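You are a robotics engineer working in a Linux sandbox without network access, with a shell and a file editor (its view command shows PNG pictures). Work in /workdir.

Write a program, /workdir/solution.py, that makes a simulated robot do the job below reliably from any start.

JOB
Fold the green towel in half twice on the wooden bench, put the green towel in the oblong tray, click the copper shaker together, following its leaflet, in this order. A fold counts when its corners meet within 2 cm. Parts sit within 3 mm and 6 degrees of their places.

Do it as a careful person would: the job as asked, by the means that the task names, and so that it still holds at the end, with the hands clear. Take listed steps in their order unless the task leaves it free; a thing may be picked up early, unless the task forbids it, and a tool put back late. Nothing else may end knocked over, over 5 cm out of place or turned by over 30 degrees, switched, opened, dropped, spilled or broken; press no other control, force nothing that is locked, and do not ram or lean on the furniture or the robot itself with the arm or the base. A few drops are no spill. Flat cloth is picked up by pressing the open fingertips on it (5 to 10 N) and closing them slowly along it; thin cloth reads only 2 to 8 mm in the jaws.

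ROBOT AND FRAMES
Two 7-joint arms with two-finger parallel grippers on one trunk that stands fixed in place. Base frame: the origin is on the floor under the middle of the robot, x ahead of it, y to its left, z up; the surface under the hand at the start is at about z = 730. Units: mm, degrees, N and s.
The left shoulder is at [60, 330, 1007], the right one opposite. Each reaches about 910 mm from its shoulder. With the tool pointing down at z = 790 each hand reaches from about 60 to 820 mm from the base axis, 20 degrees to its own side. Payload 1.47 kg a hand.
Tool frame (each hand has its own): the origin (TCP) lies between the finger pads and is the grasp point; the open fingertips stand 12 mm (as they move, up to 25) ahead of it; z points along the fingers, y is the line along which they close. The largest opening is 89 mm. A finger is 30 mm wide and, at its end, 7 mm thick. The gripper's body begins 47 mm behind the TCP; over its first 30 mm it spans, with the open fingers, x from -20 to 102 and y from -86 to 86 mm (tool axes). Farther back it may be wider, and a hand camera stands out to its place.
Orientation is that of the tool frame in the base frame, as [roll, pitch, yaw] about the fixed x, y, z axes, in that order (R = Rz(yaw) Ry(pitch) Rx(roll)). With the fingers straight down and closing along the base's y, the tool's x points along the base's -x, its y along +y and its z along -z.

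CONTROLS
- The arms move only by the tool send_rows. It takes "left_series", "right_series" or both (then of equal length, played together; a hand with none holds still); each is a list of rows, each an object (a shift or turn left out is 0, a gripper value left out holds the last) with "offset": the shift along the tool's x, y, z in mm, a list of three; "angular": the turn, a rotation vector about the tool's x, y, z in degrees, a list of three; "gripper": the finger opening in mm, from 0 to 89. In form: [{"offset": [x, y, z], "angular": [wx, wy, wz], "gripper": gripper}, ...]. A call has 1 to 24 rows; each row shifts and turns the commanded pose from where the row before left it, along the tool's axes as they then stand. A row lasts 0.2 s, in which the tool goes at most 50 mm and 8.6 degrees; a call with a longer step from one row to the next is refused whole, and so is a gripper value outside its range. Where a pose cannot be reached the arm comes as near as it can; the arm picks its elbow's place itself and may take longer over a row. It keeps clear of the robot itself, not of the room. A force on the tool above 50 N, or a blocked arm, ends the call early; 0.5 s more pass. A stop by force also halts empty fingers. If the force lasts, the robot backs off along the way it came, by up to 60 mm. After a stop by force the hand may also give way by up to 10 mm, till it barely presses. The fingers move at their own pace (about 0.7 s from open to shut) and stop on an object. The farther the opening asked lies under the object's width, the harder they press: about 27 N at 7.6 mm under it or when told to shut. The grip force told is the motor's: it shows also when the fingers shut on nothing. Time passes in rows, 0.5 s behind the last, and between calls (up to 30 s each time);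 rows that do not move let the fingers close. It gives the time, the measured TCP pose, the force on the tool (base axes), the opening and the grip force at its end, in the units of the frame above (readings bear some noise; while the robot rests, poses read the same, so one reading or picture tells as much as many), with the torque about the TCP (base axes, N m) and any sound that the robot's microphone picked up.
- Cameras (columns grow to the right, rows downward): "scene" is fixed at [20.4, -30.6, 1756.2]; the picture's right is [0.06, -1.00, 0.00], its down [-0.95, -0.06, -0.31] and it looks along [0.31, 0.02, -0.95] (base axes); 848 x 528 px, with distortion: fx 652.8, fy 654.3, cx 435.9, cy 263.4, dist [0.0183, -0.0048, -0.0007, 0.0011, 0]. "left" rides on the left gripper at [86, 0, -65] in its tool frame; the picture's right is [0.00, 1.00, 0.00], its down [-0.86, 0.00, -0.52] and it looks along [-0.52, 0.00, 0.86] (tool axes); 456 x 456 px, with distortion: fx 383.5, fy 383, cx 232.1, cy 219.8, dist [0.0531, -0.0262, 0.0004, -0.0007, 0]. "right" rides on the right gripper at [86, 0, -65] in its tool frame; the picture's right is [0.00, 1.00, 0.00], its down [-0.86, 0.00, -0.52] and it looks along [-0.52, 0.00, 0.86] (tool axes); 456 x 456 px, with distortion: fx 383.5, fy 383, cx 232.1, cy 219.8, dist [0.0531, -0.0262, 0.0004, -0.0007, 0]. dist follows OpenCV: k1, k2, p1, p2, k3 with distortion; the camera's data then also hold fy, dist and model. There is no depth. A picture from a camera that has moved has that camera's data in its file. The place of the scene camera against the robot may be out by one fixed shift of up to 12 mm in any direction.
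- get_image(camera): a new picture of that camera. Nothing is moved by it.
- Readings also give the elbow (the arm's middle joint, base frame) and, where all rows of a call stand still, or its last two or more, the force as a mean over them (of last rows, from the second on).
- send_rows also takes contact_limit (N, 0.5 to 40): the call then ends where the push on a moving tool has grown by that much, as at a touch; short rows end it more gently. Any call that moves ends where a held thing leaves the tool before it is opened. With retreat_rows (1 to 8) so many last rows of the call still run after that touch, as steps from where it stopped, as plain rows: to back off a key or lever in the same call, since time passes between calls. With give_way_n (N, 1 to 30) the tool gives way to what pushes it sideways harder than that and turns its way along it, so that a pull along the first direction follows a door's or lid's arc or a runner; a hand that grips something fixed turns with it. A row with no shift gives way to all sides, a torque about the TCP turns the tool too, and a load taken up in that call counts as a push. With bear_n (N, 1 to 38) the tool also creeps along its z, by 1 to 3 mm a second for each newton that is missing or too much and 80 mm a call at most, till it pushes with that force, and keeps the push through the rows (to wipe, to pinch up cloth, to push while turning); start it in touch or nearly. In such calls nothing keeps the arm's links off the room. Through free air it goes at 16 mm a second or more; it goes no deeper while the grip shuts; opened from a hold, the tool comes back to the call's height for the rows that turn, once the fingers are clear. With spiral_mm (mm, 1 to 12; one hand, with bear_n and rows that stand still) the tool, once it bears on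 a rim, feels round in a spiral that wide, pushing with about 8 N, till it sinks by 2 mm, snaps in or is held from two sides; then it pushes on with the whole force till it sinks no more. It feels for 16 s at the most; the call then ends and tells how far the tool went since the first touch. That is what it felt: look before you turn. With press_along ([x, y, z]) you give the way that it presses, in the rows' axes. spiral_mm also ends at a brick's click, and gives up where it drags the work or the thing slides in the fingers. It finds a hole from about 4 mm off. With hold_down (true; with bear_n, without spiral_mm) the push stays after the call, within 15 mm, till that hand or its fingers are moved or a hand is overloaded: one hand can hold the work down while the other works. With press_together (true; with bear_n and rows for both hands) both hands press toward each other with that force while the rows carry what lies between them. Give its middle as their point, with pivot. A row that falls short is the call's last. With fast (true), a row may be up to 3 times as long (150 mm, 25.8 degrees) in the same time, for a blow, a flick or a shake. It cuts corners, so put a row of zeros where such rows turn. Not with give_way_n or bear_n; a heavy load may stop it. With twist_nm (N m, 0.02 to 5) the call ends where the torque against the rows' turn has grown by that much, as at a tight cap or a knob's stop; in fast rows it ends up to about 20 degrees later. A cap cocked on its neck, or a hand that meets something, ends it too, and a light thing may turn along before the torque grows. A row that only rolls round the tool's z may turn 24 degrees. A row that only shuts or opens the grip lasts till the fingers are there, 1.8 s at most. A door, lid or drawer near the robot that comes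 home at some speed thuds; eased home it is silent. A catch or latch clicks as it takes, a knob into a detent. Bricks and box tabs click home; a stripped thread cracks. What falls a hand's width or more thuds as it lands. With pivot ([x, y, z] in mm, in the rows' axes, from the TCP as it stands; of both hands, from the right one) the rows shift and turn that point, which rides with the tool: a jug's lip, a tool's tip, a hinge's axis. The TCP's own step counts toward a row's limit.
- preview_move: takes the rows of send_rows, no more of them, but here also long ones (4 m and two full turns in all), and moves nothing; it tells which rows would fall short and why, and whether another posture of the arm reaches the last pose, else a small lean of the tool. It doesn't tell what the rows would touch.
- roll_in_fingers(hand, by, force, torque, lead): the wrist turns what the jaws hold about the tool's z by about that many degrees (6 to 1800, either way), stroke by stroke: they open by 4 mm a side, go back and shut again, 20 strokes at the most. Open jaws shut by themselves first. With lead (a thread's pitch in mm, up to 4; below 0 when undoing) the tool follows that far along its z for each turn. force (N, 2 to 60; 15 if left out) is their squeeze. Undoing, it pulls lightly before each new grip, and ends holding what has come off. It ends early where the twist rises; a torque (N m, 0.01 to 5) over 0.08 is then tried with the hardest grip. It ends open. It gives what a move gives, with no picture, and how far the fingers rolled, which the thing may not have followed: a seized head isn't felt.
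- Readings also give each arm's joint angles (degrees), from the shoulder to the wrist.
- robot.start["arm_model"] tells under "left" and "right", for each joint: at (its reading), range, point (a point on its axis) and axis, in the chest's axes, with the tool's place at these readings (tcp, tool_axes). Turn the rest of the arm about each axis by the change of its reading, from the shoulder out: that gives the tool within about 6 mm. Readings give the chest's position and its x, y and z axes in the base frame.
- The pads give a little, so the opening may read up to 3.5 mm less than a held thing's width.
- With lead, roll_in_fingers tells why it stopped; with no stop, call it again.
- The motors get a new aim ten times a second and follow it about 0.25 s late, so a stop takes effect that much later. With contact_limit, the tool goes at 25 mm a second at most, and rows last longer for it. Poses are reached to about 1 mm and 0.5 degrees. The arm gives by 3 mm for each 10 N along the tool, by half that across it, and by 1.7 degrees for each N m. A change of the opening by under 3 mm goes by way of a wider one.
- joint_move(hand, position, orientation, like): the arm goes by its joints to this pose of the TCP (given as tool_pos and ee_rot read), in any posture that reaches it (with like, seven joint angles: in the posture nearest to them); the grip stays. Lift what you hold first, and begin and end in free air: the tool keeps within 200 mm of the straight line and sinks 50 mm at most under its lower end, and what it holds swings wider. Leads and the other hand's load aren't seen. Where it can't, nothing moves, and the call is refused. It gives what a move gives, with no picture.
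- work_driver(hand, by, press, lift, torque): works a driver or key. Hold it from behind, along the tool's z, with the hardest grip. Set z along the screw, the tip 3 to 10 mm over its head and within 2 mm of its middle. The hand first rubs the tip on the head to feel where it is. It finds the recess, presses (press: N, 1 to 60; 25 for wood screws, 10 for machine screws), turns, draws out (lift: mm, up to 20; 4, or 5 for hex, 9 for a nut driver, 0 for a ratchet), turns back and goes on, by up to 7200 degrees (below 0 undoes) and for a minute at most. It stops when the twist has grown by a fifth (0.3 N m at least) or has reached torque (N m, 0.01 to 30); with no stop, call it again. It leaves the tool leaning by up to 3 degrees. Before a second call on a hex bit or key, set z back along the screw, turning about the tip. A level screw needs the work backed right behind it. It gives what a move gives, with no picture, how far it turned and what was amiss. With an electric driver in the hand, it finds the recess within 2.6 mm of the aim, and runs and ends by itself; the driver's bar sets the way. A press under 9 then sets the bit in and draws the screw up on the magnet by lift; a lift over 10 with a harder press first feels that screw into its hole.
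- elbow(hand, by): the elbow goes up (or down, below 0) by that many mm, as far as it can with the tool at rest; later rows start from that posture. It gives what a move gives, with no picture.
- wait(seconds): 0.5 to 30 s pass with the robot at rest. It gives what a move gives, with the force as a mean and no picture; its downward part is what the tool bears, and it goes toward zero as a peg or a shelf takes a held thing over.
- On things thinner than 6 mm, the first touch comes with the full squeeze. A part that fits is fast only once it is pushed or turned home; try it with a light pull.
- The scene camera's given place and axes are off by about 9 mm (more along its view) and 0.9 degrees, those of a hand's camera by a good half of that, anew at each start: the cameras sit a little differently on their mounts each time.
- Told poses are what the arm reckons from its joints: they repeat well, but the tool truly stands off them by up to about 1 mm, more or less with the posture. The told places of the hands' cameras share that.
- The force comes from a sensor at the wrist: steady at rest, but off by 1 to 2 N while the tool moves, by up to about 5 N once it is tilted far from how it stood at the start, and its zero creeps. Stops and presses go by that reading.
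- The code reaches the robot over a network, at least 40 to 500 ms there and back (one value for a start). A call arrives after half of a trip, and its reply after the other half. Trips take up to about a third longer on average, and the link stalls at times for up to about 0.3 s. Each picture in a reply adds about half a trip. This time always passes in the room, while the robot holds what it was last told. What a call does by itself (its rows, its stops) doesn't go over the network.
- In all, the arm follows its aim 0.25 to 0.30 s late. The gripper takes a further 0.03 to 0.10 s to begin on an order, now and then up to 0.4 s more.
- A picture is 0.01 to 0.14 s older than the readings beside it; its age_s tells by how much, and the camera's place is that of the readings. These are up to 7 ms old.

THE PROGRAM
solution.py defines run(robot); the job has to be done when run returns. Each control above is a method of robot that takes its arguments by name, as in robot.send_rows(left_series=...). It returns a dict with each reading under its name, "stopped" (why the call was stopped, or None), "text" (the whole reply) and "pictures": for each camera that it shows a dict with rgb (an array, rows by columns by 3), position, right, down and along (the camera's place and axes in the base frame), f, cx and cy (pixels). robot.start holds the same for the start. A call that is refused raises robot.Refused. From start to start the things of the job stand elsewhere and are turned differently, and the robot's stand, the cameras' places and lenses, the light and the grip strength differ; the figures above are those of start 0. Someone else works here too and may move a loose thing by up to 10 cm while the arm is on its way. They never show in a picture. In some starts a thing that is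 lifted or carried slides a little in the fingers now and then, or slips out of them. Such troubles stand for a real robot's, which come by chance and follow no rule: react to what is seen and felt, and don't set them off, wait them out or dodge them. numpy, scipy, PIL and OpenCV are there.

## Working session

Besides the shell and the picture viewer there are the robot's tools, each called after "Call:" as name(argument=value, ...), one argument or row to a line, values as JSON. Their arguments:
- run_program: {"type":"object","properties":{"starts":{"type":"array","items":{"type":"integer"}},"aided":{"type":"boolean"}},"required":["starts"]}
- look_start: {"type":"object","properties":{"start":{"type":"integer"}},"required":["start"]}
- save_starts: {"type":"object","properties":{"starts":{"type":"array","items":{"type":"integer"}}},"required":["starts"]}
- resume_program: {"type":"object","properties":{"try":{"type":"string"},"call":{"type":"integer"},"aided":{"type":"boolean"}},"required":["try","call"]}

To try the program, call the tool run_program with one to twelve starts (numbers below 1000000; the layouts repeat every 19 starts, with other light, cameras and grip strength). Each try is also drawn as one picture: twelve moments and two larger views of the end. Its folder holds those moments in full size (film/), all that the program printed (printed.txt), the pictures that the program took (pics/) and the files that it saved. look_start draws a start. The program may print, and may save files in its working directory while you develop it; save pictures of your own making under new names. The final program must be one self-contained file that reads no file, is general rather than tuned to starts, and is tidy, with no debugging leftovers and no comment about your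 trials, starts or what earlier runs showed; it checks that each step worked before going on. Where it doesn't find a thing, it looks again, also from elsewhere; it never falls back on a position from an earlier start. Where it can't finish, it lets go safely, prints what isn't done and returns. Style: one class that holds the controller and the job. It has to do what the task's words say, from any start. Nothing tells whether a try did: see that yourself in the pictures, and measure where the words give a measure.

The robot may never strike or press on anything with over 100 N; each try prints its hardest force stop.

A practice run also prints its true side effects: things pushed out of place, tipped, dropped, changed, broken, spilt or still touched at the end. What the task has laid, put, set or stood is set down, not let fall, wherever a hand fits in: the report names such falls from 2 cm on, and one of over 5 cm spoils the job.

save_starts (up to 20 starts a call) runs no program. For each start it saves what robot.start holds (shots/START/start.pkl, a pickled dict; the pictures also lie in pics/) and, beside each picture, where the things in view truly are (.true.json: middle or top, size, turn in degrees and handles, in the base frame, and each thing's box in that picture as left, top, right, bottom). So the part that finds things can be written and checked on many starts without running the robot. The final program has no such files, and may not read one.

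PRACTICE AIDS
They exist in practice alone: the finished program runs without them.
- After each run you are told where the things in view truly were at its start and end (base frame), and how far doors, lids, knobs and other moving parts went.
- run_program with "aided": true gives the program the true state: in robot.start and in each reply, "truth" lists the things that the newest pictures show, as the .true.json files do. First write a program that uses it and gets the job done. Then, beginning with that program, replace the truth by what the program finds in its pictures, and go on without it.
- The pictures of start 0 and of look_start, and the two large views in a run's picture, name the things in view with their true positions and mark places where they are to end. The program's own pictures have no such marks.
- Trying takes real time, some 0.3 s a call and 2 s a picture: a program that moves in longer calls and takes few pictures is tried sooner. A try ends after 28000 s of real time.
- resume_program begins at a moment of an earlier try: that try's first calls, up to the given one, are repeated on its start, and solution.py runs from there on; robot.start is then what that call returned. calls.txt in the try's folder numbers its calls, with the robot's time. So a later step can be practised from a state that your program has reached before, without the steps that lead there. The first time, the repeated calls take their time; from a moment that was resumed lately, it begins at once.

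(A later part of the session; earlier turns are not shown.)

View /workdir/runs/133_start179/film.png

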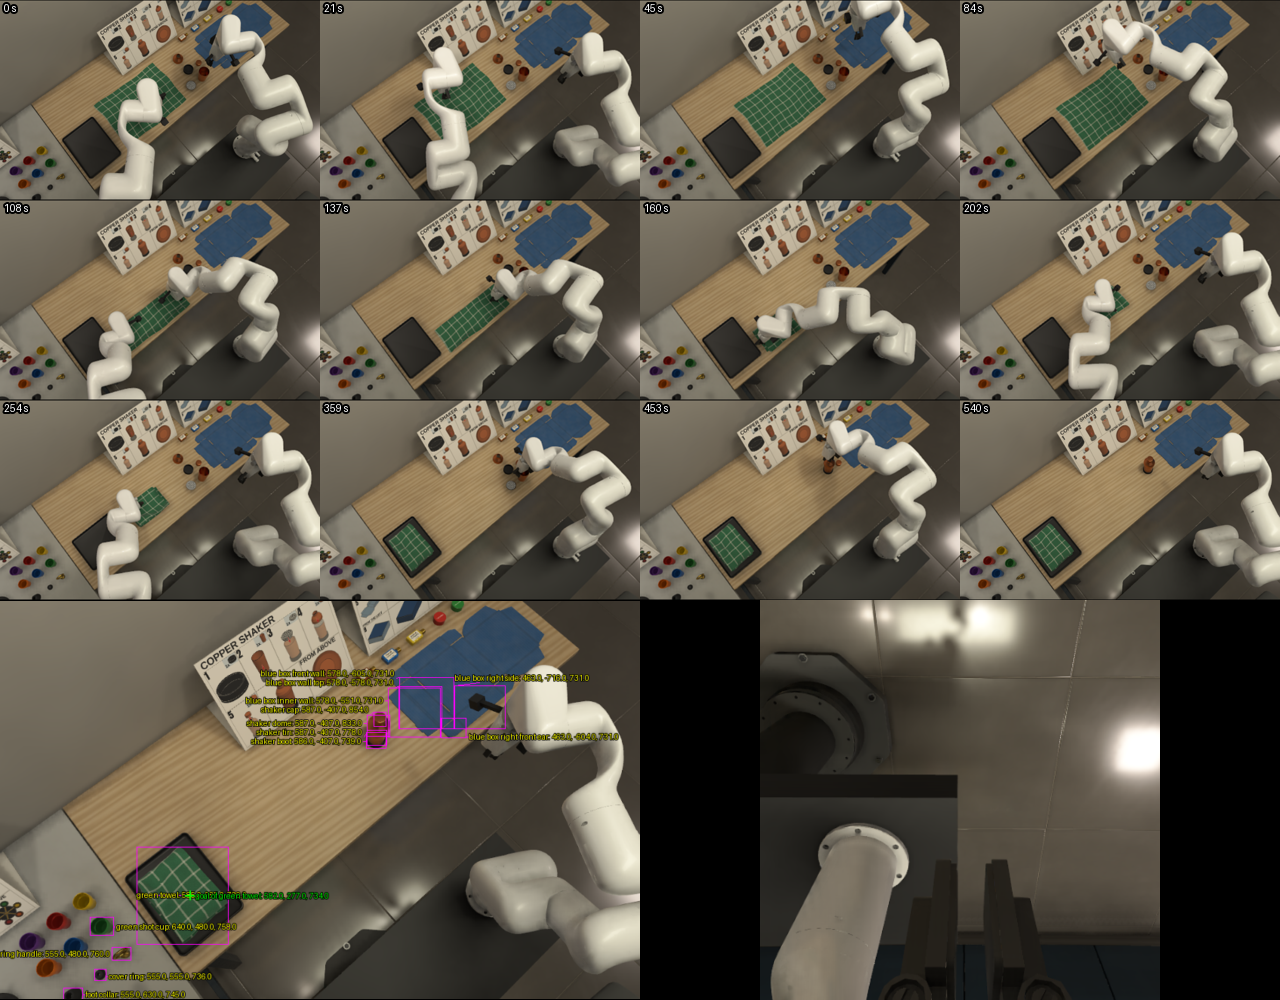

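Call:
run_program(
  starts=[185,186,187,188,189,190,191],
)

```text
start 185: the program ran to its end; ended at 460 s after 255 calls; force stops 0; side effects: none; picture: runs/134_start185/film.png
truly, at the start (base frame, mm): green towel middle [457.0, 92.0, 731.0], its own corners [[616.0, 305.0, 731.0], [316.0, 311.0, 731.0], [305.0, -112.0, 731.0], [604.0, -117.0, 732.0]], 100% lying open; wooden bench top [549.0, -201.0, 730.0], turned 90.0 degrees; tray top [491.0, 415.0, 734.0], turned -89.0 degrees; shaker boot middle [418.0, -222.0, 739.0], turned -20.0 degrees; shaker tin middle [519.0, -294.0, 774.0], turned 166.0 degrees; strainer middle [425.0, -321.0, 737.0], turned 69.0 degrees; shaker dome middle [523.0, -195.0, 751.0], turned -98.0 degrees; shaker cap middle [303.0, -345.0, 739.0], turned -48.0 degrees; brandy middle [612.0, -380.0, 739.0], turned -90.0 degrees; blue box left front ear middle [544.0, -454.0, 731.0], turned to -0.0 degrees (shut 90.0, open 0.0); blue box inner wall middle [428.0, -401.0, 731.0], turned to 0.0 degrees (shut 90.0, open 0.0); curacao middle [612.0, -485.0, 739.0], turned -90.0 degrees; blue box wall top middle [428.0, -428.0, 731.0], turned to -0.0 degrees (shut 90.0, open 0.0); blue box front wall middle [428.0, -455.0, 731.0], turned to -0.0 degrees (shut 90.0, open 0.0); shaker leaflet middle [721.0, -86.0, 863.0], turned -90.0 degrees; blue box left side middle [544.0, -566.0, 731.0], turned to 0.0 degrees (shut 90.0, open 0.0)
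truly, at the end (base frame, mm): green towel middle [503.0, 417.0, 738.0], its own corners [[402.0, 342.0, 736.0], [402.0, 351.0, 735.0], [408.0, 344.0, 742.0], [400.0, 345.0, 739.0]], 27% lying open; tray top [492.0, 412.0, 734.0], turned -88.0 degrees; shaker boot middle [421.0, -221.0, 739.0], turned -19.0 degrees; shaker tin middle [422.0, -221.0, 778.0], turned 166.0 degrees; shaker dome middle [422.0, -221.0, 833.0], turned -98.0 degrees; shaker cap middle [422.0, -221.0, 853.0], turned -49.0 degrees; blue box right front ear middle [313.0, -454.0, 731.0], turned to -0.0 degrees (shut 90.0, open 0.0); blue box right side middle [313.0, -566.0, 731.0], turned to 0.0 degrees (shut 90.0, open 0.0); blue box front wall middle [428.0, -455.0, 731.0], turned to -0.0 degrees (shut 90.0, open 0.0); blue box wall top middle [428.0, -428.0, 731.0], turned to -0.0 degrees (shut 90.0, open 0.0); blue box inner wall middle [428.0, -401.0, 731.0], turned to 0.0 degrees (shut 90.0, open 0.0); ring handle middle [405.0, 630.0, 760.0], turned 90.0 degrees; blue box middle [428.0, -566.0, 731.0], turned -180.0 degrees; oblong tray middle [492.0, 412.0, 740.0], turned -88.0 degrees; blue box right back ear middle [313.0, -676.0, 731.0], turned to 0.0 degrees (shut 90.0, open 0.0); green shot cup middle [490.0, 630.0, 758.0], turned 90.0 degrees
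truly, parts that move: blue box left front ear turns from 90 (shut) to 0 (open) degrees: -0 at the start, -0 to -0 on the way, -0 at the end; blue box inner wall turns from 90 (shut) to 0 (open) degrees: 0 at the start, 0 to 0 on the way, 0 at the end; blue box wall top turns from 90 (shut) to 0 (open) degrees: -0 at the start, -0 to -0 on the way, -0 at the end; blue box front wall turns from 90 (shut) to 0 (open) degrees: -0 at the start, -0 to -0 on the way, -0 at the end; blue box left side turns from 90 (shut) to 0 (open) degrees: 0 at the start, 0 to 0 on the way, 0 at the end; blue box right front ear turns from 90 (shut) to 0 (open) degrees: -0 at the start, -0 to -0 on the way, -0 at the end; blue box right side turns from 90 (shut) to 0 (open) degrees: 0 at the start, 0 to 0 on the way, 0 at the end; blue box right back ear turns from 90 (shut) to 0 (open) degrees: 0 at the start, 0 to 0 on the way, 0 at the end

start 186: the program ran to its end; ended at 476 s after 260 calls; force stops 0; side effects: none; picture: runs/134_start186/film.png
truly, at the start (base frame, mm): green towel middle [585.0, 38.0, 731.0], its own corners [[743.0, 253.0, 731.0], [443.0, 256.0, 731.0], [434.0, -167.0, 731.0], [734.0, -170.0, 732.0]], 100% lying open; wooden bench top [649.0, -251.0, 730.0], turned 90.0 degrees; tray top [575.0, 367.0, 734.0], turned -90.0 degrees; shaker boot middle [668.0, -314.0, 739.0], turned 39.0 degrees; shaker tin middle [548.0, -342.0, 774.0], turned -168.0 degrees; strainer middle [408.0, -224.0, 737.0], turned 83.0 degrees; shaker dome middle [670.0, -219.0, 751.0], turned 97.0 degrees; shaker cap middle [475.0, -356.0, 739.0], turned -156.0 degrees; blue box inner wall middle [528.0, -451.0, 731.0], turned to 0.0 degrees (shut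 90.0, open 0.0); blue box wall top middle [528.0, -478.0, 731.0], turned to -0.0 degrees (shut 90.0, open 0.0); blue box right front ear middle [413.0, -504.0, 731.0], turned to -0.0 degrees (shut 90.0, open 0.0); blue box front wall middle [528.0, -505.0, 731.0], turned to -0.0 degrees (shut 90.0, open 0.0); blue box left front ear middle [644.0, -504.0, 731.0], turned to -0.0 degrees (shut 90.0, open 0.0); brandy middle [712.0, -429.0, 739.0], turned -90.0 degrees; blue box right side middle [413.0, -616.0, 731.0], turned to 0.0 degrees (shut 90.0, open 0.0); blue box middle [528.0, -616.0, 731.0], turned -180.0 degrees
truly, at the end (base frame, mm): green towel middle [577.0, 363.0, 739.0], its own corners [[477.0, 287.0, 737.0], [480.0, 290.0, 735.0], [484.0, 279.0, 743.0], [483.0, 279.0, 736.0]], 27% lying open; wooden bench top [649.0, -251.0, 730.0], turned 90.0 degrees; tray top [576.0, 367.0, 734.0], turned -88.0 degrees; shaker boot middle [670.0, -314.0, 739.0], turned 39.0 degrees; shaker tin middle [672.0, -315.0, 778.0], turned -167.0 degrees; shaker dome middle [672.0, -315.0, 833.0], turned 97.0 degrees; shaker cap middle [672.0, -315.0, 854.0], turned -156.0 degrees; blue box right front ear middle [413.0, -504.0, 731.0], turned to -0.0 degrees (shut 90.0, open 0.0); blue box right side middle [413.0, -616.0, 731.0], turned to 0.0 degrees (shut 90.0, open 0.0); ring handle middle [505.0, 580.0, 760.0], turned 90.0 degrees; blue box wall top middle [528.0, -478.0, 731.0], turned to -0.0 degrees (shut 90.0, open 0.0); blue box inner wall middle [528.0, -451.0, 731.0], turned to 0.0 degrees (shut 90.0, open 0.0); blue box front wall middle [528.0, -505.0, 731.0], turned to -0.0 degrees (shut 90.0, open 0.0); blue box middle [528.0, -616.0, 731.0], turned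 -180.0 degrees; blue box right back ear middle [413.0, -726.0, 731.0], turned to 0.0 degrees (shut 90.0, open 0.0); green shot cup middle [590.0, 580.0, 758.0], turned 90.0 degrees
truly, parts that move: blue box inner wall turns from 90 (shut) to 0 (open) degrees: 0 at the start, 0 to 0 on the way, 0 at the end; blue box wall top turns from 90 (shut) to 0 (open) degrees: -0 at the start, -0 to -0 on the way, -0 at the end; blue box right front ear turns from 90 (shut) to 0 (open) degrees: -0 at the start, -0 to -0 on the way, -0 at the end; blue box front wall turns from 90 (shut) to 0 (open) degrees: -0 at the start, -0 to -0 on the way, -0 at the end; blue box left front ear turns from 90 (shut) to 0 (open) degrees: -0 at the start, -0 to -0 on the way, -0 at the end; blue box right side turns from 90 (shut) to 0 (open) degrees: 0 at the start, 0 to 0 on the way, 0 at the end; blue box right back ear turns from 90 (shut) to 0 (open) degrees: 0 at the start, 0 to 0 on the way, 0 at the end; blue box left side turns from 90 (shut) to 0 (open) degrees: 0 at the start, 0 to 0 on the way, 0 at the end

start 187: the program ran to its end; ended at 973 s after 437 calls; force stops 0; side effects: none; picture: runs/134_start187/film.png
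truly, at the start (base frame, mm): green towel middle [505.0, 129.0, 731.0], its own corners [[662.0, 344.0, 731.0], [362.0, 347.0, 731.0], [354.0, -76.0, 731.0], [654.0, -79.0, 732.0]], 100% lying open; wooden bench top [599.0, -151.0, 730.0], turned 90.0 degrees; tray top [550.0, 451.0, 734.0], turned -90.0 degrees; shaker boot middle [472.0, -175.0, 739.0], turned 39.0 degrees; shaker tin middle [456.0, -278.0, 774.0], turned 164.0 degrees; strainer middle [360.0, -131.0, 737.0], turned -27.0 degrees; shaker dome middle [626.0, -163.0, 751.0], turned 150.0 degrees; shaker cap middle [634.0, -247.0, 739.0], turned -128.0 degrees; blue box inner wall middle [478.0, -351.0, 731.0], turned to 0.0 degrees (shut 90.0, open 0.0); blue box wall top middle [478.0, -378.0, 731.0], turned to -0.0 degrees (shut 90.0, open 0.0); blue box front wall middle [478.0, -405.0, 731.0], turned to -0.0 degrees (shut 90.0, open 0.0); blue box right front ear middle [363.0, -404.0, 731.0], turned to -0.0 degrees (shut 90.0, open 0.0); brandy middle [662.0, -329.0, 739.0], turned -90.0 degrees; oblong tray middle [550.0, 451.0, 740.0], turned -90.0 degrees; blue box left front ear middle [594.0, -404.0, 731.0], turned to -0.0 degrees (shut 90.0, open 0.0); curacao middle [662.0, -434.0, 739.0], turned -90.0 degrees
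truly, at the end (base frame, mm): green towel middle [551.0, 450.0, 739.0], its own corners [[450.0, 376.0, 736.0], [446.0, 383.0, 735.0], [456.0, 373.0, 742.0], [454.0, 375.0, 740.0]], 26% lying open; wooden bench top [599.0, -151.0, 730.0], turned 90.0 degrees; tray top [548.0, 448.0, 734.0], turned -90.0 degrees; shaker boot middle [474.0, -175.0, 739.0], turned 39.0 degrees; shaker tin middle [475.0, -175.0, 778.0], turned 164.0 degrees; shaker dome middle [475.0, -175.0, 833.0], turned 150.0 degrees; shaker cap middle [475.0, -175.0, 853.0], turned 114.0 degrees; blue box right side middle [363.0, -516.0, 731.0], turned to 0.0 degrees (shut 90.0, open 0.0); blue box right front ear middle [363.0, -404.0, 731.0], turned to -0.0 degrees (shut 90.0, open 0.0); blue box right back ear middle [363.0, -626.0, 731.0], turned to 0.0 degrees (shut 90.0, open 0.0); blue box middle [478.0, -516.0, 731.0], turned -180.0 degrees; blue box front wall middle [478.0, -405.0, 731.0], turned to -0.0 degrees (shut 90.0, open 0.0); blue box wall top middle [478.0, -378.0, 731.0], turned to -0.0 degrees (shut 90.0, open 0.0); blue box inner wall middle [478.0, -351.0, 731.0], turned to 0.0 degrees (shut 90.0, open 0.0); ring handle middle [455.0, 680.0, 760.0], turned 90.0 degrees; blue box back wall middle [478.0, -627.0, 731.0], turned to -0.0 degrees (shut 90.0, open 0.0)
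truly, parts that move: blue box inner wall turns from 90 (shut) to 0 (open) degrees: 0 at the start, 0 to 0 on the way, 0 at the end; blue box wall top turns from 90 (shut) to 0 (open) degrees: -0 at the start, -0 to -0 on the way, -0 at the end; blue box front wall turns from 90 (shut) to 0 (open) degrees: -0 at the start, -0 to -0 on the way, -0 at the end; blue box right front ear turns from 90 (shut) to 0 (open) degrees: -0 at the start, -0 to -0 on the way, -0 at the end; blue box left front ear turns from 90 (shut) to 0 (open) degrees: -0 at the start, -0 to -0 on the way, -0 at the end; blue box right side turns from 90 (shut) to 0 (open) degrees: 0 at the start, 0 to 0 on the way, 0 at the end; blue box right back ear turns from 90 (shut) to 0 (open) degrees: 0 at the start, 0 to 0 on the way, 0 at the end; blue box back wall turns from 90 (shut) to 0 (open) degrees: -0 at the start, -0 to -0 on the way, -0 at the end

start 188: the program ran to its end; ended at 499 s after 271 calls; force stops 0; side effects: none; picture: runs/134_start188/film.png
truly, at the start (base frame, mm): green towel middle [568.0, -44.0, 731.0], its own corners [[721.0, 174.0, 731.0], [421.0, 170.0, 731.0], [422.0, -252.0, 731.0], [722.0, -248.0, 732.0]], 100% lying open; wooden bench top [699.0, -301.0, 730.0], turned 90.0 degrees; tray top [625.0, 329.0, 734.0], turned -89.0 degrees; shaker boot middle [447.0, -424.0, 739.0], turned -21.0 degrees; shaker tin middle [736.0, -310.0, 774.0], turned 73.0 degrees; strainer middle [454.0, -289.0, 737.0], turned -71.0 degrees; shaker dome middle [568.0, -296.0, 751.0], turned -158.0 degrees; shaker cap middle [533.0, -380.0, 739.0], turned 162.0 degrees; blue box right front ear middle [463.0, -554.0, 731.0], turned to -0.0 degrees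 (shut 90.0, open 0.0); blue box inner wall middle [578.0, -501.0, 731.0], turned to 0.0 degrees (shut 90.0, open 0.0); blue box wall top middle [578.0, -528.0, 731.0], turned to -0.0 degrees (shut 90.0, open 0.0); blue box front wall middle [578.0, -555.0, 731.0], turned to -0.0 degrees (shut 90.0, open 0.0); blue box right side middle [463.0, -666.0, 731.0], turned to 0.0 degrees (shut 90.0, open 0.0); blue box middle [578.0, -666.0, 731.0], turned -180.0 degrees; blue box left front ear middle [694.0, -554.0, 731.0], turned to -0.0 degrees (shut 90.0, open 0.0); brandy middle [762.0, -479.0, 739.0], turned -90.0 degrees
truly, at the end (base frame, mm): green towel middle [618.0, 328.0, 739.0], its own corners [[513.0, 257.0, 736.0], [510.0, 259.0, 735.0], [519.0, 262.0, 744.0], [520.0, 263.0, 739.0]], 27% lying open; wooden bench top [699.0, -301.0, 730.0], turned 90.0 degrees; tray top [626.0, 326.0, 734.0], turned -89.0 degrees; ring handle middle [555.0, 530.0, 760.0], turned 90.0 degrees; blue box inner wall middle [578.0, -501.0, 731.0], turned to 0.0 degrees (shut 90.0, open 0.0); blue box wall top middle [578.0, -528.0, 731.0], turned to -0.0 degrees (shut 90.0, open 0.0); blue box front wall middle [578.0, -555.0, 731.0], turned to -0.0 degrees (shut 90.0, open 0.0)
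truly, parts that move: blue box right front ear turns from 90 (shut) to 0 (open) degrees: -0 at the start, -0 to -0 on the way, -0 at the end; blue box inner wall turns from 90 (shut) to 0 (open) degrees: 0 at the start, 0 to 0 on the way, 0 at the end; blue box wall top turns from 90 (shut) to 0 (open) degrees: -0 at the start, -0 to -0 on the way, -0 at the end; blue box front wall turns from 90 (shut) to 0 (open) degrees: -0 at the start, -0 to -0 on the way, -0 at the end; blue box right side turns from 90 (shut) to 0 (open) degrees: 0 at the start, 0 to 0 on the way, 0 at the end; blue box left front ear turns from 90 (shut) to 0 (open) degrees: -0 at the start, -0 to -0 on the way, -0 at the end; blue box left side turns from 90 (shut) to 0 (open) degrees: 0 at the start, 0 to 0 on the way, 0 at the end

start 189: the program ran to its end; ended at 484 s after 240 calls; force stops 0; side effects: none; picture: runs/134_start189/film.png
truly, at the start (base frame, mm): green towel middle [543.0, 72.0, 731.0], its own corners [[708.0, 281.0, 731.0], [409.0, 295.0, 731.0], [385.0, -127.0, 731.0], [684.0, -141.0, 732.0]], 100% lying open; wooden bench top [649.0, -201.0, 730.0], turned 90.0 degrees; tray top [513.0, 420.0, 734.0], turned -86.0 degrees; shaker boot middle [648.0, -273.0, 739.0], turned 91.0 degrees; shaker tin middle [570.0, -189.0, 774.0], turned 19.0 degrees; strainer middle [557.0, -331.0, 737.0], turned 17.0 degrees; shaker dome middle [436.0, -205.0, 751.0], turned 147.0 degrees; shaker cap middle [453.0, -335.0, 739.0], turned -124.0 degrees; blue box inner wall middle [528.0, -401.0, 731.0], turned to 0.0 degrees (shut 90.0, open 0.0); blue box right front ear middle [413.0, -454.0, 731.0], turned to -0.0 degrees (shut 90.0, open 0.0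); blue box wall top middle [528.0, -428.0, 731.0], turned to -0.0 degrees (shut 90.0, open 0.0); blue box front wall middle [528.0, -455.0, 731.0], turned to -0.0 degrees (shut 90.0, open 0.0); blue box left front ear middle [644.0, -454.0, 731.0], turned to -0.0 degrees (shut 90.0, open 0.0); blue box right side middle [413.0, -566.0, 731.0], turned to 0.0 degrees (shut 90.0, open 0.0); brandy middle [712.0, -379.0, 739.0], turned -90.0 degrees; blue box middle [528.0, -566.0, 731.0], turned -180.0 degrees
truly, at the end (base frame, mm): green towel middle [521.0, 421.0, 739.0], its own corners [[426.0, 340.0, 737.0], [428.0, 340.0, 735.0], [434.0, 341.0, 742.0], [428.0, 341.0, 738.0]], 26% lying open; wooden bench top [649.0, -201.0, 730.0], turned 90.0 degrees; tray top [513.0, 419.0, 734.0], turned -87.0 degrees; shaker boot middle [652.0, -273.0, 739.0], turned 91.0 degrees; shaker tin middle [653.0, -273.0, 778.0], turned 19.0 degrees; shaker dome middle [653.0, -273.0, 833.0], turned 146.0 degrees; shaker cap middle [653.0, -273.0, 853.0], turned -124.0 degrees; blue box right front ear middle [413.0, -454.0, 731.0], turned to -0.0 degrees (shut 90.0, open 0.0); blue box right side middle [413.0, -566.0, 731.0], turned to 0.0 degrees (shut 90.0, open 0.0); oblong tray middle [513.0, 419.0, 740.0], turned -87.0 degrees; blue box front wall middle [528.0, -455.0, 731.0], turned to -0.0 degrees (shut 90.0, open 0.0); blue box wall top middle [528.0, -428.0, 731.0], turned to -0.0 degrees (shut 90.0, open 0.0); ring handle middle [505.0, 630.0, 760.0], turned 90.0 degrees; blue box right back ear middle [413.0, -676.0, 731.0], turned to 0.0 degrees (shut 90.0, open 0.0); blue box inner wall middle [528.0, -401.0, 731.0], turned to 0.0 degrees (shut 90.0, open 0.0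); blue box middle [528.0, -566.0, 731.0], turned -180.0 degrees
truly, parts that move: blue box inner wall turns from 90 (shut) to 0 (open) degrees: 0 at the start, 0 to 0 on the way, 0 at the end; blue box right front ear turns from 90 (shut) to 0 (open) degrees: -0 at the start, -0 to -0 on the way, -0 at the end; blue box wall top turns from 90 (shut) to 0 (open) degrees: -0 at the start, -0 to -0 on the way, -0 at the end; blue box front wall turns from 90 (shut) to 0 (open) degrees: -0 at the start, -0 to -0 on the way, -0 at the end; blue box left front ear turns from 90 (shut) to 0 (open) degrees: -0 at the start, -0 to -0 on the way, -0 at the end; blue box right side turns from 90 (shut) to 0 (open) degrees: 0 at the start, 0 to 0 on the way, 0 at the end; blue box right back ear turns from 90 (shut) to 0 (open) degrees: 0 at the start, 0 to 0 on the way, 0 at the end; blue box back wall turns from 90 (shut) to 0 (open) degrees: -0 at the start, -0 to -0 on the way, -0 at the end

start 190: the program ran to its end; ended at 456 s after 251 calls; force stops 0; side effects: none; picture: runs/134_start190/film.png
truly, at the start (base frame, mm): green towel middle [405.0, 29.0, 731.0], its own corners [[563.0, 244.0, 731.0], [262.0, 247.0, 731.0], [254.0, -176.0, 731.0], [554.0, -179.0, 732.0]], 100% lying open; wooden bench top [499.0, -251.0, 730.0], turned 90.0 degrees; tray top [375.0, 375.0, 734.0], turned -90.0 degrees; shaker boot middle [414.0, -257.0, 739.0], turned 8.0 degrees; shaker tin middle [443.0, -345.0, 774.0], turned -84.0 degrees; strainer middle [294.0, -267.0, 737.0], turned 77.0 degrees; shaker dome middle [514.0, -225.0, 751.0], turned 74.0 degrees; shaker cap middle [264.0, -369.0, 739.0], turned -141.0 degrees; brandy middle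 [562.0, -430.0, 739.0], turned -90.0 degrees; blue box inner wall middle [378.0, -451.0, 731.0], turned to 0.0 degrees (shut 90.0, open 0.0); blue box wall top middle [378.0, -478.0, 731.0], turned to -0.0 degrees (shut 90.0, open 0.0); blue box left front ear middle [494.0, -504.0, 731.0], turned to -0.0 degrees (shut 90.0, open 0.0); blue box front wall middle [378.0, -505.0, 731.0], turned to -0.0 degrees (shut 90.0, open 0.0); shaker leaflet middle [702.0, -170.0, 863.0], turned -90.0 degrees; curacao middle [562.0, -535.0, 739.0], turned -90.0 degrees; blue box right front ear middle [263.0, -504.0, 731.0], turned to -0.0 degrees (shut 90.0, open 0.0)
truly, at the end (base frame, mm): green towel middle [378.0, 376.0, 738.0], its own corners [[277.0, 301.0, 736.0], [278.0, 306.0, 735.0], [283.0, 300.0, 744.0], [282.0, 298.0, 738.0]], 27% lying open; wooden bench top [499.0, -251.0, 730.0], turned 90.0 degrees; tray top [375.0, 374.0, 734.0], turned -90.0 degrees; shaker boot middle [417.0, -256.0, 739.0], turned 9.0 degrees; shaker tin middle [418.0, -255.0, 778.0], turned -84.0 degrees; shaker dome middle [418.0, -255.0, 833.0], turned 79.0 degrees; shaker cap middle [418.0, -255.0, 853.0], turned -141.0 degrees; ring handle middle [355.0, 580.0, 760.0], turned 90.0 degrees; blue box right front ear middle [263.0, -504.0, 731.0], turned to -0.0 degrees (shut 90.0, open 0.0); blue box wall top middle [378.0, -478.0, 731.0], turned to -0.0 degrees (shut 90.0, open 0.0); blue box inner wall middle [378.0, -451.0, 731.0], turned to 0.0 degrees (shut 90.0, open 0.0); blue box front wall middle [378.0, -505.0, 731.0], turned to -0.0 degrees (shut 90.0, open 0.0); oblong tray middle [375.0, 374.0, 740.0], turned -90.0 degrees; green shot cup middle [440.0, 580.0, 758.0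], turned 90.0 degrees; blue box right side middle [263.0, -616.0, 731.0], turned to 0.0 degrees (shut 90.0, open 0.0); blue box middle [378.0, -616.0, 731.0], turned -180.0 degrees
truly, parts that move: blue box inner wall turns from 90 (shut) to 0 (open) degrees: 0 at the start, 0 to 0 on the way, 0 at the end; blue box wall top turns from 90 (shut) to 0 (open) degrees: -0 at the start, -0 to -0 on the way, -0 at the end; blue box left front ear turns from 90 (shut) to 0 (open) degrees: -0 at the start, -0 to -0 on the way, -0 at the end; blue box front wall turns from 90 (shut) to 0 (open) degrees: -0 at the start, -0 to -0 on the way, -0 at the end; blue box right front ear turns from 90 (shut) to 0 (open) degrees: -0 at the start, -0 to -0 on the way, -0 at the end; blue box right side turns from 90 (shut) to 0 (open) degrees: 0 at the start, 0 to 0 on the way, 0 at the end; blue box left side turns from 90 (shut) to 0 (open) degrees: 0 at the start, 0 to 0 on the way, 0 at the end

start 191: the program ran to its end; ended at 464 s after 251 calls; force stops 0; side effects: none; picture: runs/134_start191/film.png
truly, at the start (base frame, mm): green towel middle [537.0, 39.0, 731.0], its own corners [[690.0, 255.0, 731.0], [390.0, 253.0, 731.0], [390.0, -170.0, 731.0], [690.0, -166.0, 732.0]], 100% lying open; wooden bench top [649.0, -251.0, 730.0], turned 90.0 degrees; tray top [541.0, 354.0, 734.0], turned -89.0 degrees; shaker boot middle [499.0, -354.0, 739.0], turned -81.0 degrees; shaker tin middle [654.0, -279.0, 774.0], turned 81.0 degrees; strainer middle [495.0, -266.0, 737.0], turned -4.0 degrees; shaker dome middle [405.0, -267.0, 751.0], turned -80.0 degrees; shaker cap middle [381.0, -362.0, 739.0], turned -176.0 degrees; blue box inner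 wall middle [528.0, -451.0, 731.0], turned to 0.0 degrees (shut 90.0, open 0.0); oblong tray middle [541.0, 354.0, 740.0], turned -89.0 degrees; blue box right front ear middle [413.0, -504.0, 731.0], turned to -0.0 degrees (shut 90.0, open 0.0); blue box wall top middle [528.0, -478.0, 731.0], turned to -0.0 degrees (shut 90.0, open 0.0); blue box front wall middle [528.0, -505.0, 731.0], turned to -0.0 degrees (shut 90.0, open 0.0)
truly, at the end (base frame, mm): green towel middle [545.0, 352.0, 739.0], its own corners [[449.0, 273.0, 737.0], [450.0, 275.0, 735.0], [459.0, 267.0, 741.0], [452.0, 269.0, 740.0]], 27% lying open; wooden bench top [649.0, -251.0, 730.0], turned 90.0 degrees; tray top [539.0, 352.0, 734.0], turned -89.0 degrees; shaker boot middle [502.0, -354.0, 739.0], turned -80.0 degrees; shaker tin middle [502.0, -354.0, 778.0], turned 86.0 degrees; shaker dome middle [502.0, -354.0, 833.0], turned -80.0 degrees; shaker cap middle [502.0, -354.0, 854.0], turned -176.0 degrees; blue box right front ear middle [413.0, -504.0, 731.0], turned to -0.0 degrees (shut 90.0, open 0.0); blue box right side middle [413.0, -616.0, 731.0], turned to 0.0 degrees (shut 90.0, open 0.0); blue box wall top middle [528.0, -478.0, 731.0], turned to -0.0 degrees (shut 90.0, open 0.0); blue box inner wall middle [528.0, -451.0, 731.0], turned to 0.0 degrees (shut 90.0, open 0.0); blue box front wall middle [528.0, -505.0, 731.0], turned to -0.0 degrees (shut 90.0, open 0.0); oblong tray middle [539.0, 352.0, 740.0], turned -89.0 degrees; blue box middle [528.0, -616.0, 731.0], turned -180.0 degrees
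truly, parts that move: blue box inner wall turns from 90 (shut) to 0 (open) degrees: 0 at the start, 0 to 0 on the way, 0 at the end; blue box right front ear turns from 90 (shut) to 0 (open) degrees: -0 at the start, -0 to -0 on the way, -0 at the end; blue box wall top turns from 90 (shut) to 0 (open) degrees: -0 at the start, -0 to -0 on the way, -0 at the end; blue box front wall turns from 90 (shut) to 0 (open) degrees: -0 at the start, -0 to -0 on the way, -0 at the end; blue box right side turns from 90 (shut) to 0 (open) degrees: 0 at the start, 0 to 0 on the way, 0 at the end; blue box right back ear turns from 90 (shut) to 0 (open) degrees: 0 at the start, 0 to 0 on the way, 0 at the end; blue box left front ear turns from 90 (shut) to 0 (open) degrees: -0 at the start, -0 to -0 on the way, -0 at the end
```

```bash
cd /workdir; sed -n 460,900p solution.py
```

```text
    grid = plan_grid(np.asarray(around) - span, (2 * span, 2 * span), BENCH_Z + part.rings[-1][1] / 3, 3.0)
    filled = cv2.blur(sum(sample(view, grid, colour) for view, colour in zip(views, colours)), (7, 7)) > 1.4
    if not filled.any():
        return 0.0, 0, 0.0, *around
    _, tilt, toward, *place = best(grid[filled][:30000, :2], (0,) + part.rests, np.arange(0.0, 360.0, 15.0))
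    places = plan_grid(np.subtract(place, 4), (9, 9), 0.0)[..., :2].reshape(-1, 2)
    return best(places, [tilt], toward + np.arange(-12.0, 13.0, 3.0))


def is_marked(view, part, place):
    """Whether the part's upper face, seen from overhead, has narrow dark marks: holes, or the gap inside a rim."""
    grid = plan_grid(place - 40.0, (80, 80), BENCH_Z + part.rings[-1][1], 0.5)
    light = chroma(sample(view, grid))[2]
    face = np.linalg.norm(grid[..., :2] - place, axis=2) < 15.0
    dark = cv2.morphologyEx(light, cv2.MORPH_BLACKHAT, disc(6))[face]
    return bool(np.percentile(dark, 90) > 0.15)


def see_leaflet(view, around):
    """Points of the bench that the leaflet stands on or hides, beyond `around`."""
    grid = plan_grid(np.asarray(around) - [0.0, 350.0], (400, 700), BENCH_Z, 2.0)
    colours = colour_maps(view)
    paper = (sample(view, grid, colours["pale"] - cv2.dilate(colours["dyed"], disc(5))) > 0.3).astype(np.uint8)
    outlines = cv2.findContours(cv2.morphologyEx(paper, cv2.MORPH_OPEN, disc(1)), cv2.RETR_EXTERNAL,
                                cv2.CHAIN_APPROX_NONE)[0]
    sheets = [line[:, 0] for line in outlines if cv2.contourArea(line) > 1500]
    return np.concatenate([np.zeros((0, 2))] + [grid[line[:, 1], line[:, 0], :2] for line in sheets])


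def see_tray(view, around):
    """The tray's middle and axes, found by its dark rim, or None; `left` runs across it."""
    origin, scale, half = np.asarray(around) - 400.0, 2.0, 88
    colours = colour_maps(view)
    dark = sample(view, plan_grid(origin, (800, 800), TRAY_RIM_Z, scale), colours["black"] - 0.5)
    best = (0.0, 0.0, (0, 0))
    for turn in np.arange(-45.0, 135.0, 1.5):
        beyond = off_tray(SimpleNamespace(middle=np.zeros(2), ahead=direction(turn)),
                          plan_grid((-half * scale,) * 2, (2 * half * scale,) * 2, 0.0, scale)[..., :2])
        template = np.float32(-beyond * np.exp(-(beyond / 3.5) ** 2))
        _, score, _, place = cv2.minMaxLoc(cv2.matchTemplate(dark, template / template.clip(0).sum(), cv2.TM_CCORR))
        best = max(best, (score, turn, place))
    score, turn, place = best
    if score < 0.4:
        return None
    middle = origin + np.add(place, half) * scale
    return SimpleNamespace(middle=middle, ahead=direction(turn), left=direction(turn + 90))


def off_tray(tray, points):
    """How far these points lie outside the tray's rim; below 0 inside it."""
    offsets = (points - tray.middle) @ np.column_stack([tray.ahead, across(tray.ahead)])
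    over = np.abs(offsets) - TRAY_SIZE / 2 + TRAY_CORNER
    return np.linalg.norm(over.clip(0), axis=-1) + over.max(-1).clip(None, 0) - TRAY_CORNER


def see_bench_edge(towel):
    """The x at which the bench ends between the towel and the robot."""
    near = towel.outline[:, 0].min() - 5
    strip = sample(towel.view, plan_grid((near - 120, towel.middle[1] - 120), (120, 240), BENCH_Z))
    profile = np.log(np.median(strip, axis=0)[::-1] + 6.0)
    return near + 5 - np.argmax(np.append(np.abs(profile - profile[0]).max(1) > 0.25, True))


class Job:
    """The controller of both arms and the steps of the job."""

    def __init__(self, robot):
        self.robot = robot
        self.state = robot.start
        self.arm_model = robot.start["arm_model"]
        self.chest = np.array(robot.start["chest position"], float)
        self.shoulder = {hand: self.chest[:2] + self.arm_model[hand]["point"][0][:2] for hand in HANDS}
        self.mount = {camera: np.zeros(6) for camera in ("scene",) + HANDS}
        self.tray = None
        self.places = {}
        self.leaflet = np.zeros((0, 2))
        self.snaps = 0
        self.left_to_do = ["folding the towel twice", "putting it in the tray", "clicking the shaker together"]

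    # ------------------------------------------------------------ controller

    def call(self, control, **arguments):
        reply = getattr(self.robot, control)(**arguments)
        if "left_tool_pos" in reply:
            self.state = reply
        self.snaps += any(line.startswith("heard") and "snap" in line for line in reply["text"].splitlines())
        return reply

    def picture(self, camera):
        return self.call("get_image", camera=camera)["pictures"][camera]

    def look(self, camera):
        return make_view(self.picture(camera), self.mount[camera])

    def width(self, hand):
        return self.state[hand + "_grip_width"]

    def azimuth(self, hand, xy):
        return bearing(np.asarray(xy[:2]) - self.shoulder[hand])

    def unwound(self, hand, p):
        """The pose with its heading counted so that turning to it never crosses the wrist's end stop."""
        out = self.azimuth(hand, p)
        return pose(p, p[2], out + wrap(p[3] - out), p[4:])

    def where(self, hand):
        turn = Rotation.from_euler("xyz", self.state[hand + "_ee_rot"], degrees=True)
        tilt = Rotation.align_vectors([turn.as_matrix()[:, 2]], [[0.0, 0.0, -1.0]])[0]
        place = self.state[hand + "_tool_pos"]
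        heading = bearing((tilt.inv() * turn).as_matrix()[:, 0])
        return self.unwound(hand, pose(place, place[2], heading, tilt.as_rotvec(degrees=True)))

    def move(self, paths, step=45.0, turn=7.0, **options):
        """Take each hand through its list of (pose, opening), in step; False if that was cut short."""
        at = {hand: self.where(hand) for hand in paths}
        rows = {hand: [] for hand in paths}
        for points in zip(*paths.values()):
            goal = {hand: self.unwound(hand, p) for hand, (p, _) in zip(paths, points)}
            ways = [goal[hand] - at[hand] for hand in paths]
            count = 1 + int(max(max(np.linalg.norm(way[:3]) / step, np.linalg.norm(way[3:]) / turn) for way in ways))
            for hand, (_, opening) in zip(paths, points):
                stations = np.linspace(at[hand], goal[hand], count + 1)
                for a, b in zip(stations, stations[1:]):
                    row = {"offset": (axes(a).T @ (b - a)[:3]).tolist(),
                           "angular": Rotation.from_matrix(axes(a).T @ axes(b)).as_rotvec(degrees=True).tolist()}
                    if opening is not None:
                        row["gripper"] = float(opening)
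                    rows[hand].append(row)
            at = goal
        for first in range(0, max(map(len, rows.values())), 24):
            series = {hand + "_series": rows[hand][first:first + 24] for hand in rows}
            reply = self.call("send_rows", **series, **options)
            if reply["stopped"] or "out of reach" in reply["text"]:
                return False
        return True

    def posture(self, hand, p):
        """Joint angles that reach the pose with the elbow up, and by how much they miss it."""
        model = self.arm_model[hand]
        p = self.unwound(hand, p)
        out, wanted, sign = self.azimuth(hand, p), axes(p), np.sign(model["axis"][0][2])

        def miss(angles):
            tcp, frame = np.array(model["tcp"], float), np.array(model["tool_axes"], float).T
            for k in reversed(range(7)):
                turn = Rotation.from_rotvec(unit(model["axis"][k]) * (angles[k] - model["at"][k]), degrees=True)
                tcp, frame = model["point"][k] + turn.apply(tcp - model["point"][k]), turn.as_matrix() @ frame
            return np.r_[self.chest + tcp - p[:3], 200 * (frame - wanted).ravel(), 0.05 * angles[2]]

        low, high = np.array(model["range"]).T
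        guess = np.clip([sign * out, 0.0, 0.0, 100.0, 0.0, 70.0, -sign * (p[3] - out)], low + 1, high - 1)
        fit = least_squares(miss, guess, bounds=(low, high), max_nfev=30)
        return fit.x, float(np.linalg.norm(fit.fun[:-1]))

    def swing(self, hand, *choices):
        """Go through free air to the first of these poses that the arm can take; False if there is none."""
        for p in choices:
            angles, miss = self.posture(hand, p)
            if miss > 5.0:
                continue
            try:
                reply = self.call("joint_move", hand=hand, position=p[:3].tolist(), like=angles.tolist(),
                                  orientation=Rotation.from_matrix(axes(p)).as_euler("xyz", degrees=True).tolist())
            except self.robot.Refused:
                if self.move({hand: [(p, None)]}):
                    return True
            else:
                if not reply["stopped"]:
                    return True
        return False

    def rise(self, hands, height=220.0):
        """Lift these hands straight up to that height above the bench."""
        for _ in range(2):
            low = {hand: self.where(hand) for hand in hands if self.where(hand)[2] < BENCH_Z + height - 8}
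            if low:
                self.move({hand: [(pose(p, BENCH_Z + height, p[3], p[4:]), None)] for hand, p in low.items()})

    def grip(self, hands, opening):
        if any(abs(self.width(hand) - opening) > 3 for hand in hands):
            self.move({hand: [(self.where(hand), opening)] * 3 for hand in hands})

    def park(self, hand):
        self.rise([hand])
        place = pose(self.shoulder[hand] + [240.0, SIDE[hand] * 140.0], BENCH_Z + 320, 0.0)
        if np.abs(self.where(hand) - place).max() > 10:
            self.swing(hand, place)

    def view_from_above(self, hand, target, height, heading=0.0, slant=3.0):
        """Aim the hand camera at `target`, from another side if the arm cannot do it from this one."""
        self.rise([hand])
        self.grip([hand], OPEN)
        out = self.azimuth(hand, target)
        self.swing(hand, view_pose(target, height, heading, slant),
                   *(view_pose(target, height, out, other) for other in (0.0, 15.0, -15.0, -30.0)))
        return self.picture(hand)

    # ------------------------------------------------------------ finding the towel and the tray

    def find_towel(self):
        """The towel's rough middle, from the scene camera or else from a hand's."""
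        towel = see_towel(self.look("scene"), (550, 0), span=1400, scale=3.0)
        for hand in HANDS:
            if towel is None:
                spot = self.shoulder[hand] + [450.0, -SIDE[hand] * 130.0]
                towel = see_towel(make_view(self.view_from_above(hand, spot, 490)), spot, span=900, scale=2.0)
                self.park(hand)
        if towel is None:
            raise RuntimeError("the towel is not seen")
        return towel.middle

    def calibrate(self, hand, middle):
        """Find how the hand camera sits on its mount, from three views of the flat towel."""
        out = self.azimuth(hand, middle)
        for turn in (110, 90, 125):
            pictures = [self.view_from_above(hand, middle, 360, out + way * turn, 20.0) for way in (-1, 1)]
            mount = fit_mount([self.view_from_above(hand, middle - [60.0, 0.0], 490, 0.0, 5.0)] + pictures, middle)
            if mount is not None:
                self.mount[hand] = mount
                return
        raise RuntimeError(f"the {hand} camera's views of the towel do not agree")

    def survey_towel(self, hand, middle, layers):
        """Measure the whole towel from above, aiming so far short of it that the fingers hide no corner."""
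        height, short = {1: (490.0, 83.0), 2: (490.0, 40.0), 4: (340.0, 27.0)}[layers]
        for _ in range(4):
            view = make_view(self.view_from_above(hand, middle - [short, 0.0], height), self.mount[hand])
            towel = see_towel(view, middle, BENCH_Z + layers * LAYER)
            if towel and towel.whole and towel.middle[0] > middle[0] - 15 * layers:
                return towel
            middle, height = towel.middle if towel else self.find_towel(), min(height + 80, 520.0)
        raise RuntimeError("the towel is not seen whole")

    def find_tray(self, around):
        for shift in ((-30, 0), (60, 120), (60, -120), (-100, 250)):
            spot = np.asarray(around) + shift
            self.tray = see_tray(make_view(self.view_from_above("left", spot, 450), self.mount["left"]), spot)
            if self.tray:
                return self.tray
        raise RuntimeError("the tray is not seen")

    def sight_corner(self, camera, guess, way):
        """The towel's corner that points along `way`, as that camera now sees it close to `guess`."""
        towel = see_towel(self.look(camera), guess, span=200)
        close = towel.outline[np.linalg.norm((towel.outline - guess) * [1, 3], axis=1) < 50] if towel else []
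        return close[np.argmax(close @ way)] if len(close) else guess

    def stayed_behind(self, spots):
        """Whether the scene camera still sees cloth at these spots. From low on the left the lifted end hides them."""
        view = self.look("scene")
        hidden = view.position[1] - spots[0][1] > 0.7 * (view.position[2] - BENCH_Z)
        towel = None if hidden else see_towel(view, np.mean(spots, axis=0), span=240)
        return towel is not None and cKDTree(towel.outline).query(spots)[0].min() < 25

    # ------------------------------------------------------------ handling cloth

    def touch(self, poses, opening, force, floor=BENCH_Z):
        """Lower the fingertips onto the cloth at these poses and bear on it."""
        low = floor + tips(opening) + 9
        ready = self.move({hand: [(pose(p, low + above, p[3], p[4:]), opening) for above in (50, 12, 0)]
                           for hand, p in poses.items()}, step=35)
        return ready and self.move({hand: [(self.where(hand), opening)] * 9 for hand in poses}, bear_n=force)

    def pinch(self, edges, depth, force, tilt, floor=BENCH_Z):
        """Gather `depth` of cloth from an edge into the jaws: one finger pins it, the other sweeps it in.

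        `edges` gives for each hand the point on the edge, the way out from the towel and the heading.
        """
        opening = depth + 6.0
        back = depth - opening / 2 - tips(opening) * np.sin(np.radians(tilt))
        poses = {hand: pose(point - outward * back, 0, heading, lean(bearing(-outward), tilt))
                 for hand, (point, outward, heading) in edges.items()}
        if not self.touch(poses, opening, force, floor):
            return False
        widths = np.append(np.linspace(opening, 0, int(opening / 5) + 3)[1:], [0, 0])
        self.move({hand: [(shifted(self.where(hand), edges[hand][1] * (w - opening) / 2,
                                   0.8 * (tips(max(w, 19)) - tips(opening))), w)
                          for w in widths] for hand in edges}, bear_n=force)
        return all(self.width(hand) > 1.0 for hand in edges)

    def peel(self, starts, ends, height, low, parts):
        """Peel the held edge back and carry it along these parts of an arch that ends `low` above the bench."""
        return self.move({hand: [(pose(start[:2] + (ends[hand] - start[:2]) * part,
                                       BENCH_Z + 6 + tips(0) + height * np.sin(np.pi * part) + (low - 6) * part,
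                                       start[3]), 0.0) for part in parts] for hand, start in starts.items()}, step=25)

    def lay(self, ends, onward, low):
        """Lower the held edge to `low` at `ends` and let go, the trailing finger standing still."""
        down = {hand: pose(end, low + tips(0), self.where(hand)[3]) for hand, end in ends.items()}
        self.move({hand: [(p, 0.0)] for hand, p in down.items()}, step=8)
        self.move({hand: [(shifted(p, onward * opening / 2, up), opening)
                          for opening, up in ((11, 0), (22, 0), (33, 0), (44, 0), (44, 15), (44, 60))]
                   for hand, p in down.items()}, step=15)

    def spread(self, strokes, length, floor=BENCH_Z):
        """Smooth `length` of cloth out: one finger pins it, the other strokes lightly away from that one.

        `strokes` gives for each hand the stroke's end, its way and the heading.
        """
        tilt, force = 3.0, 6.0
        poses = {hand: pose(end - onward * length, 0, heading, lean(bearing(onward), tilt))
                 for hand, (end, onward, heading) in strokes.items()}
        if self.touch(poses, 4.0, force, floor):
            widths = np.append(np.linspace(4, length, int(length / 5))[1:], [length] * 2)
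            self.move({hand: [(shifted(self.where(hand), strokes[hand][1] * (w - 4) / 2,
                                       tips(w) - tips(4) + np.radians(tilt) * (w - 4) / 2), w)
                              for w in widths] for hand in strokes}, bear_n=force)
        self.rise(strokes, 80)

    def slide(self, ways, turn=0.0, opening=70.0, force=5.0, floor=BENCH_Z):
        """Press the open fingers on the towel, slide it and then turn it; `ways` gives each hand's start and shift."""
        starts = {hand: start for hand, (start, _) in ways.items()}
        self.rise(starts, 140)
        if (all([self.swing(hand, pose(p, BENCH_Z + 180, p[3])) for hand, p in starts.items()])
                and self.touch(starts, opening, force, floor + 5)):
            for turned in sorted({0.0, turn}, key=abs):
                self.move({hand: [(pose(p[:2] + shift, self.where(hand)[2], p[3] + turned), None)]
                           for hand, (p, shift) in ways.items()}, step=10, turn=7.6, bear_n=force)
        self.rise(starts)

    def shift_corners(self, towel, end, left, right):
        """Bear on the wide towel close to its far (end 1) or near (-1) corners and shift these as given."""
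        self.slide({hand: (pose(corner(towel, end, side) - 70 * (end * towel.ahead + side * towel.left), 0,
                                bearing(-side * towel.left)), shift)
                    for hand, side, shift in (("right", -1, right), ("left", 1, left))})

    # ------------------------------------------------------------ the towel's steps

    def draw_near(self, towel, bench_edge):
        """Slide the flat towel, if need be, so that its far edge is in reach and it is clear of leaflet and tray."""
        too_far = max(distance(corner(towel, 1, side) - 55 * side * towel.left, self.shoulder[hand]) - REACH
                      for hand, side in SIDE.items())
        too_close = 50 - cKDTree(towel.outline).query(self.leaflet)[0].min(initial=1000.0)
        pull = max(min(max(too_far, too_close), towel.outline[:, 0].min() - bench_edge - 15), 0.0)
        gap = off_tray(self.tray, towel.outline).min()
        shift = -pull * towel.ahead - (17 - gap if gap < 8 else 0.0) * self.tray.left
        if np.linalg.norm(shift) < 9:
            return towel
        self.shift_corners(towel, -1, shift, shift)
        self.park("left")
        return self.survey_towel("right", towel.middle + shift, 1)

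    def pull_tray_off(self, towel, caught):
        """Hold the towel down close to where it is caught, pull the tray off it by the rim and set the tray back."""
        tray, heading = self.tray, bearing(self.tray.ahead)
        spots = [caught - inset * tray.left for inset in range(60, 380, 10)]
        spot = next((spot for spot in spots if distance(spot, self.shoulder["right"]) < REACH - 35), spots[-1])
        along = np.clip((caught - tray.middle) @ tray.ahead, -98.0, 98.0)
        rim = pose(tray.middle + along * tray.ahead + (TRAY_SIZE[1] / 2 - 2) * tray.left,
                   TRAY_FLOOR_Z + 4 + tips(19), heading)
        self.swing("right", pose(spot, BENCH_Z + 180, heading))
        self.swing("left", shifted(rim, z=150))
        if (self.move({"left": [(shifted(rim, z=up), 44.0) for up in (60, 20, 0)] + [(rim, 0.0)] * 3}, step=25)
                and self.touch({"right": pose(spot, 0, heading)}, 0.0, 10.0)):
            self.move({"right": [(self.where("right"), None)] * 8}, bear_n=36, hold_down=True)
            hardest = 0.0
            for gone in range(8, 73, 4):
                moved = self.move({"left": [(shifted(rim, gone * tray.left), 0.0)]})
                pull = -tray.left @ self.state["left_force"][:2]
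                hardest = max(hardest, pull)
                if not moved or pull < hardest / 4 - 2 or pull > 40:
                    break
            self.move({"left": [(shifted(rim, min(gone, 22) * tray.left), 0.0)]}, step=8)
        self.grip(["left"], 44.0)
        self.rise(HANDS)

    def free_towel(self, towel):
        """Make sure that the towel's edge has not stayed caught at the tray; gives the towel as it then lies."""
        for _ in range(3):
            gaps = off_tray(self.tray, towel.outline)
            if gaps.min() > 6:
                return towel
            self.pull_tray_off(towel, towel.outline[np.argmin(gaps)])
            self.park("right")
            self.find_tray(self.tray.middle)
            self.park("left")
            towel = self.survey_towel("right", towel.middle, 1)
        raise RuntimeError("the towel does not come free of the tray")

    def flatten(self, towel):
        """Draw the far corners apart if the edge between them lies in wrinkles; gives the towel as it then lies."""
        for _ in range(2):
            slack = towel.sides[2] - distance(corner(towel, 1, 1), corner(towel, 1, -1))
            if slack > 10:
                self.shift_corners(towel, 1, np.zeros(2), -slack * towel.left)
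                self.park("left")
                towel = self.survey_towel("right", towel.middle, 1)
        return towel

    def first_fold(self, towel, creased):
        """Bring the far edge onto the near one with both hands; gives the folded towel.

        A creased towel is held closer to its corners, which would else follow the crease.
        """
        depth, usual = 38.0, 28 if creased else 55
        for inset, thinnest, thickest in ((usual, 2.0, 6.0), (usual - 7, 2.0, 6.0), (usual + 7, 1.0, 9.0)):
            edges = {hand: (edge_point(towel, corner(towel, 1, side) - side * inset * towel.left, towel.ahead),
                            towel.ahead, bearing(-side * towel.left)) for hand, side in (("right", -1), ("left", 1))}
            for hand, (point, _, heading) in edges.items():
                self.swing(hand, pose(point - 70 * towel.ahead, BENCH_Z + 250, heading))
            if self.pinch(edges, depth, 7.0, 0.0) and all(thinnest < self.width(hand) < thickest for hand in HANDS):
                break
            self.lay({hand: self.where(hand) for hand in HANDS}, towel.ahead, BENCH_Z + 8)
            self.rise(HANDS)
            self.park("left")
            towel = self.survey_towel("right", towel.middle, 1)
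        else:
            raise RuntimeError("the towel's far edge does not come into the jaws")

        near = {hand: corner(towel, -1, side) for hand, side in SIDE.items()}
        pleats = {"left": depth - (4.5 if creased else 0.0), "right": depth + 2.5}
        holds = {hand: (3 - side * inset) * towel.left
                 + ((corner(towel, 1, side) - edges[hand][0]) @ towel.ahead + pleats[hand]) * towel.ahead
                 for hand, side in SIDE.items()}
        self.peel({hand: self.where(hand) for hand in HANDS},
                  {hand: near[hand] + holds[hand] + 10 * towel.ahead for hand in HANDS}, 60, 50, ARCH)
        near = {hand: self.sight_corner(hand, near[hand], side * towel.left - towel.ahead)
                for hand, side in SIDE.items()}
        self.lay({hand: near[hand] + holds[hand] for hand in HANDS}, -towel.ahead, BENCH_Z + 16)
        self.spread({hand: (near[hand] - 40 * side * towel.left + 2 * towel.ahead, -towel.ahead, edges[hand][2])
                     for hand, side in SIDE.items()}, 80)
        self.rise(HANDS)
        self.park("right")
        strip = self.survey_towel("left", towel.middle - towel.sides[0] / 4 * towel.ahead, 2)
        if np.abs(strip.sides * [2, 2, 1] - towel.sides).max() > FOLD_SLACK:
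            raise RuntimeError("the corners of the first fold do not meet")
        return strip

    def make_room(self, towel, bench_edge):
        """Slide the once folded towel, if need be, so that it is on the bench with room for a hand at both ends."""
        hold = pose(corner(towel, -1, -1) + 66 * towel.ahead + 17 * towel.left, BENCH_Z + tips(46),
                    bearing(towel.ahead))
        points, outline = self.obstacles(PARTS[0]), cKDTree(towel.outline)

        def merit(shift):
            gaps = [10, room(shifted(hold, shift), 48, points)]
            gaps += [outline.query(self.places[part.name] - shift)[0] - part.size / 2 + 4
                     for part in PARTS if part.name in self.places]
            from_tray = off_tray(self.tray, towel.outline + shift).min()
            from_edge = towel.outline[:, 0].min() + shift[0] - bench_edge
            return 3 * min(gaps) + min(4 * from_tray, from_tray, 16) + min(from_edge, 3) - np.linalg.norm(shift) / 5
```

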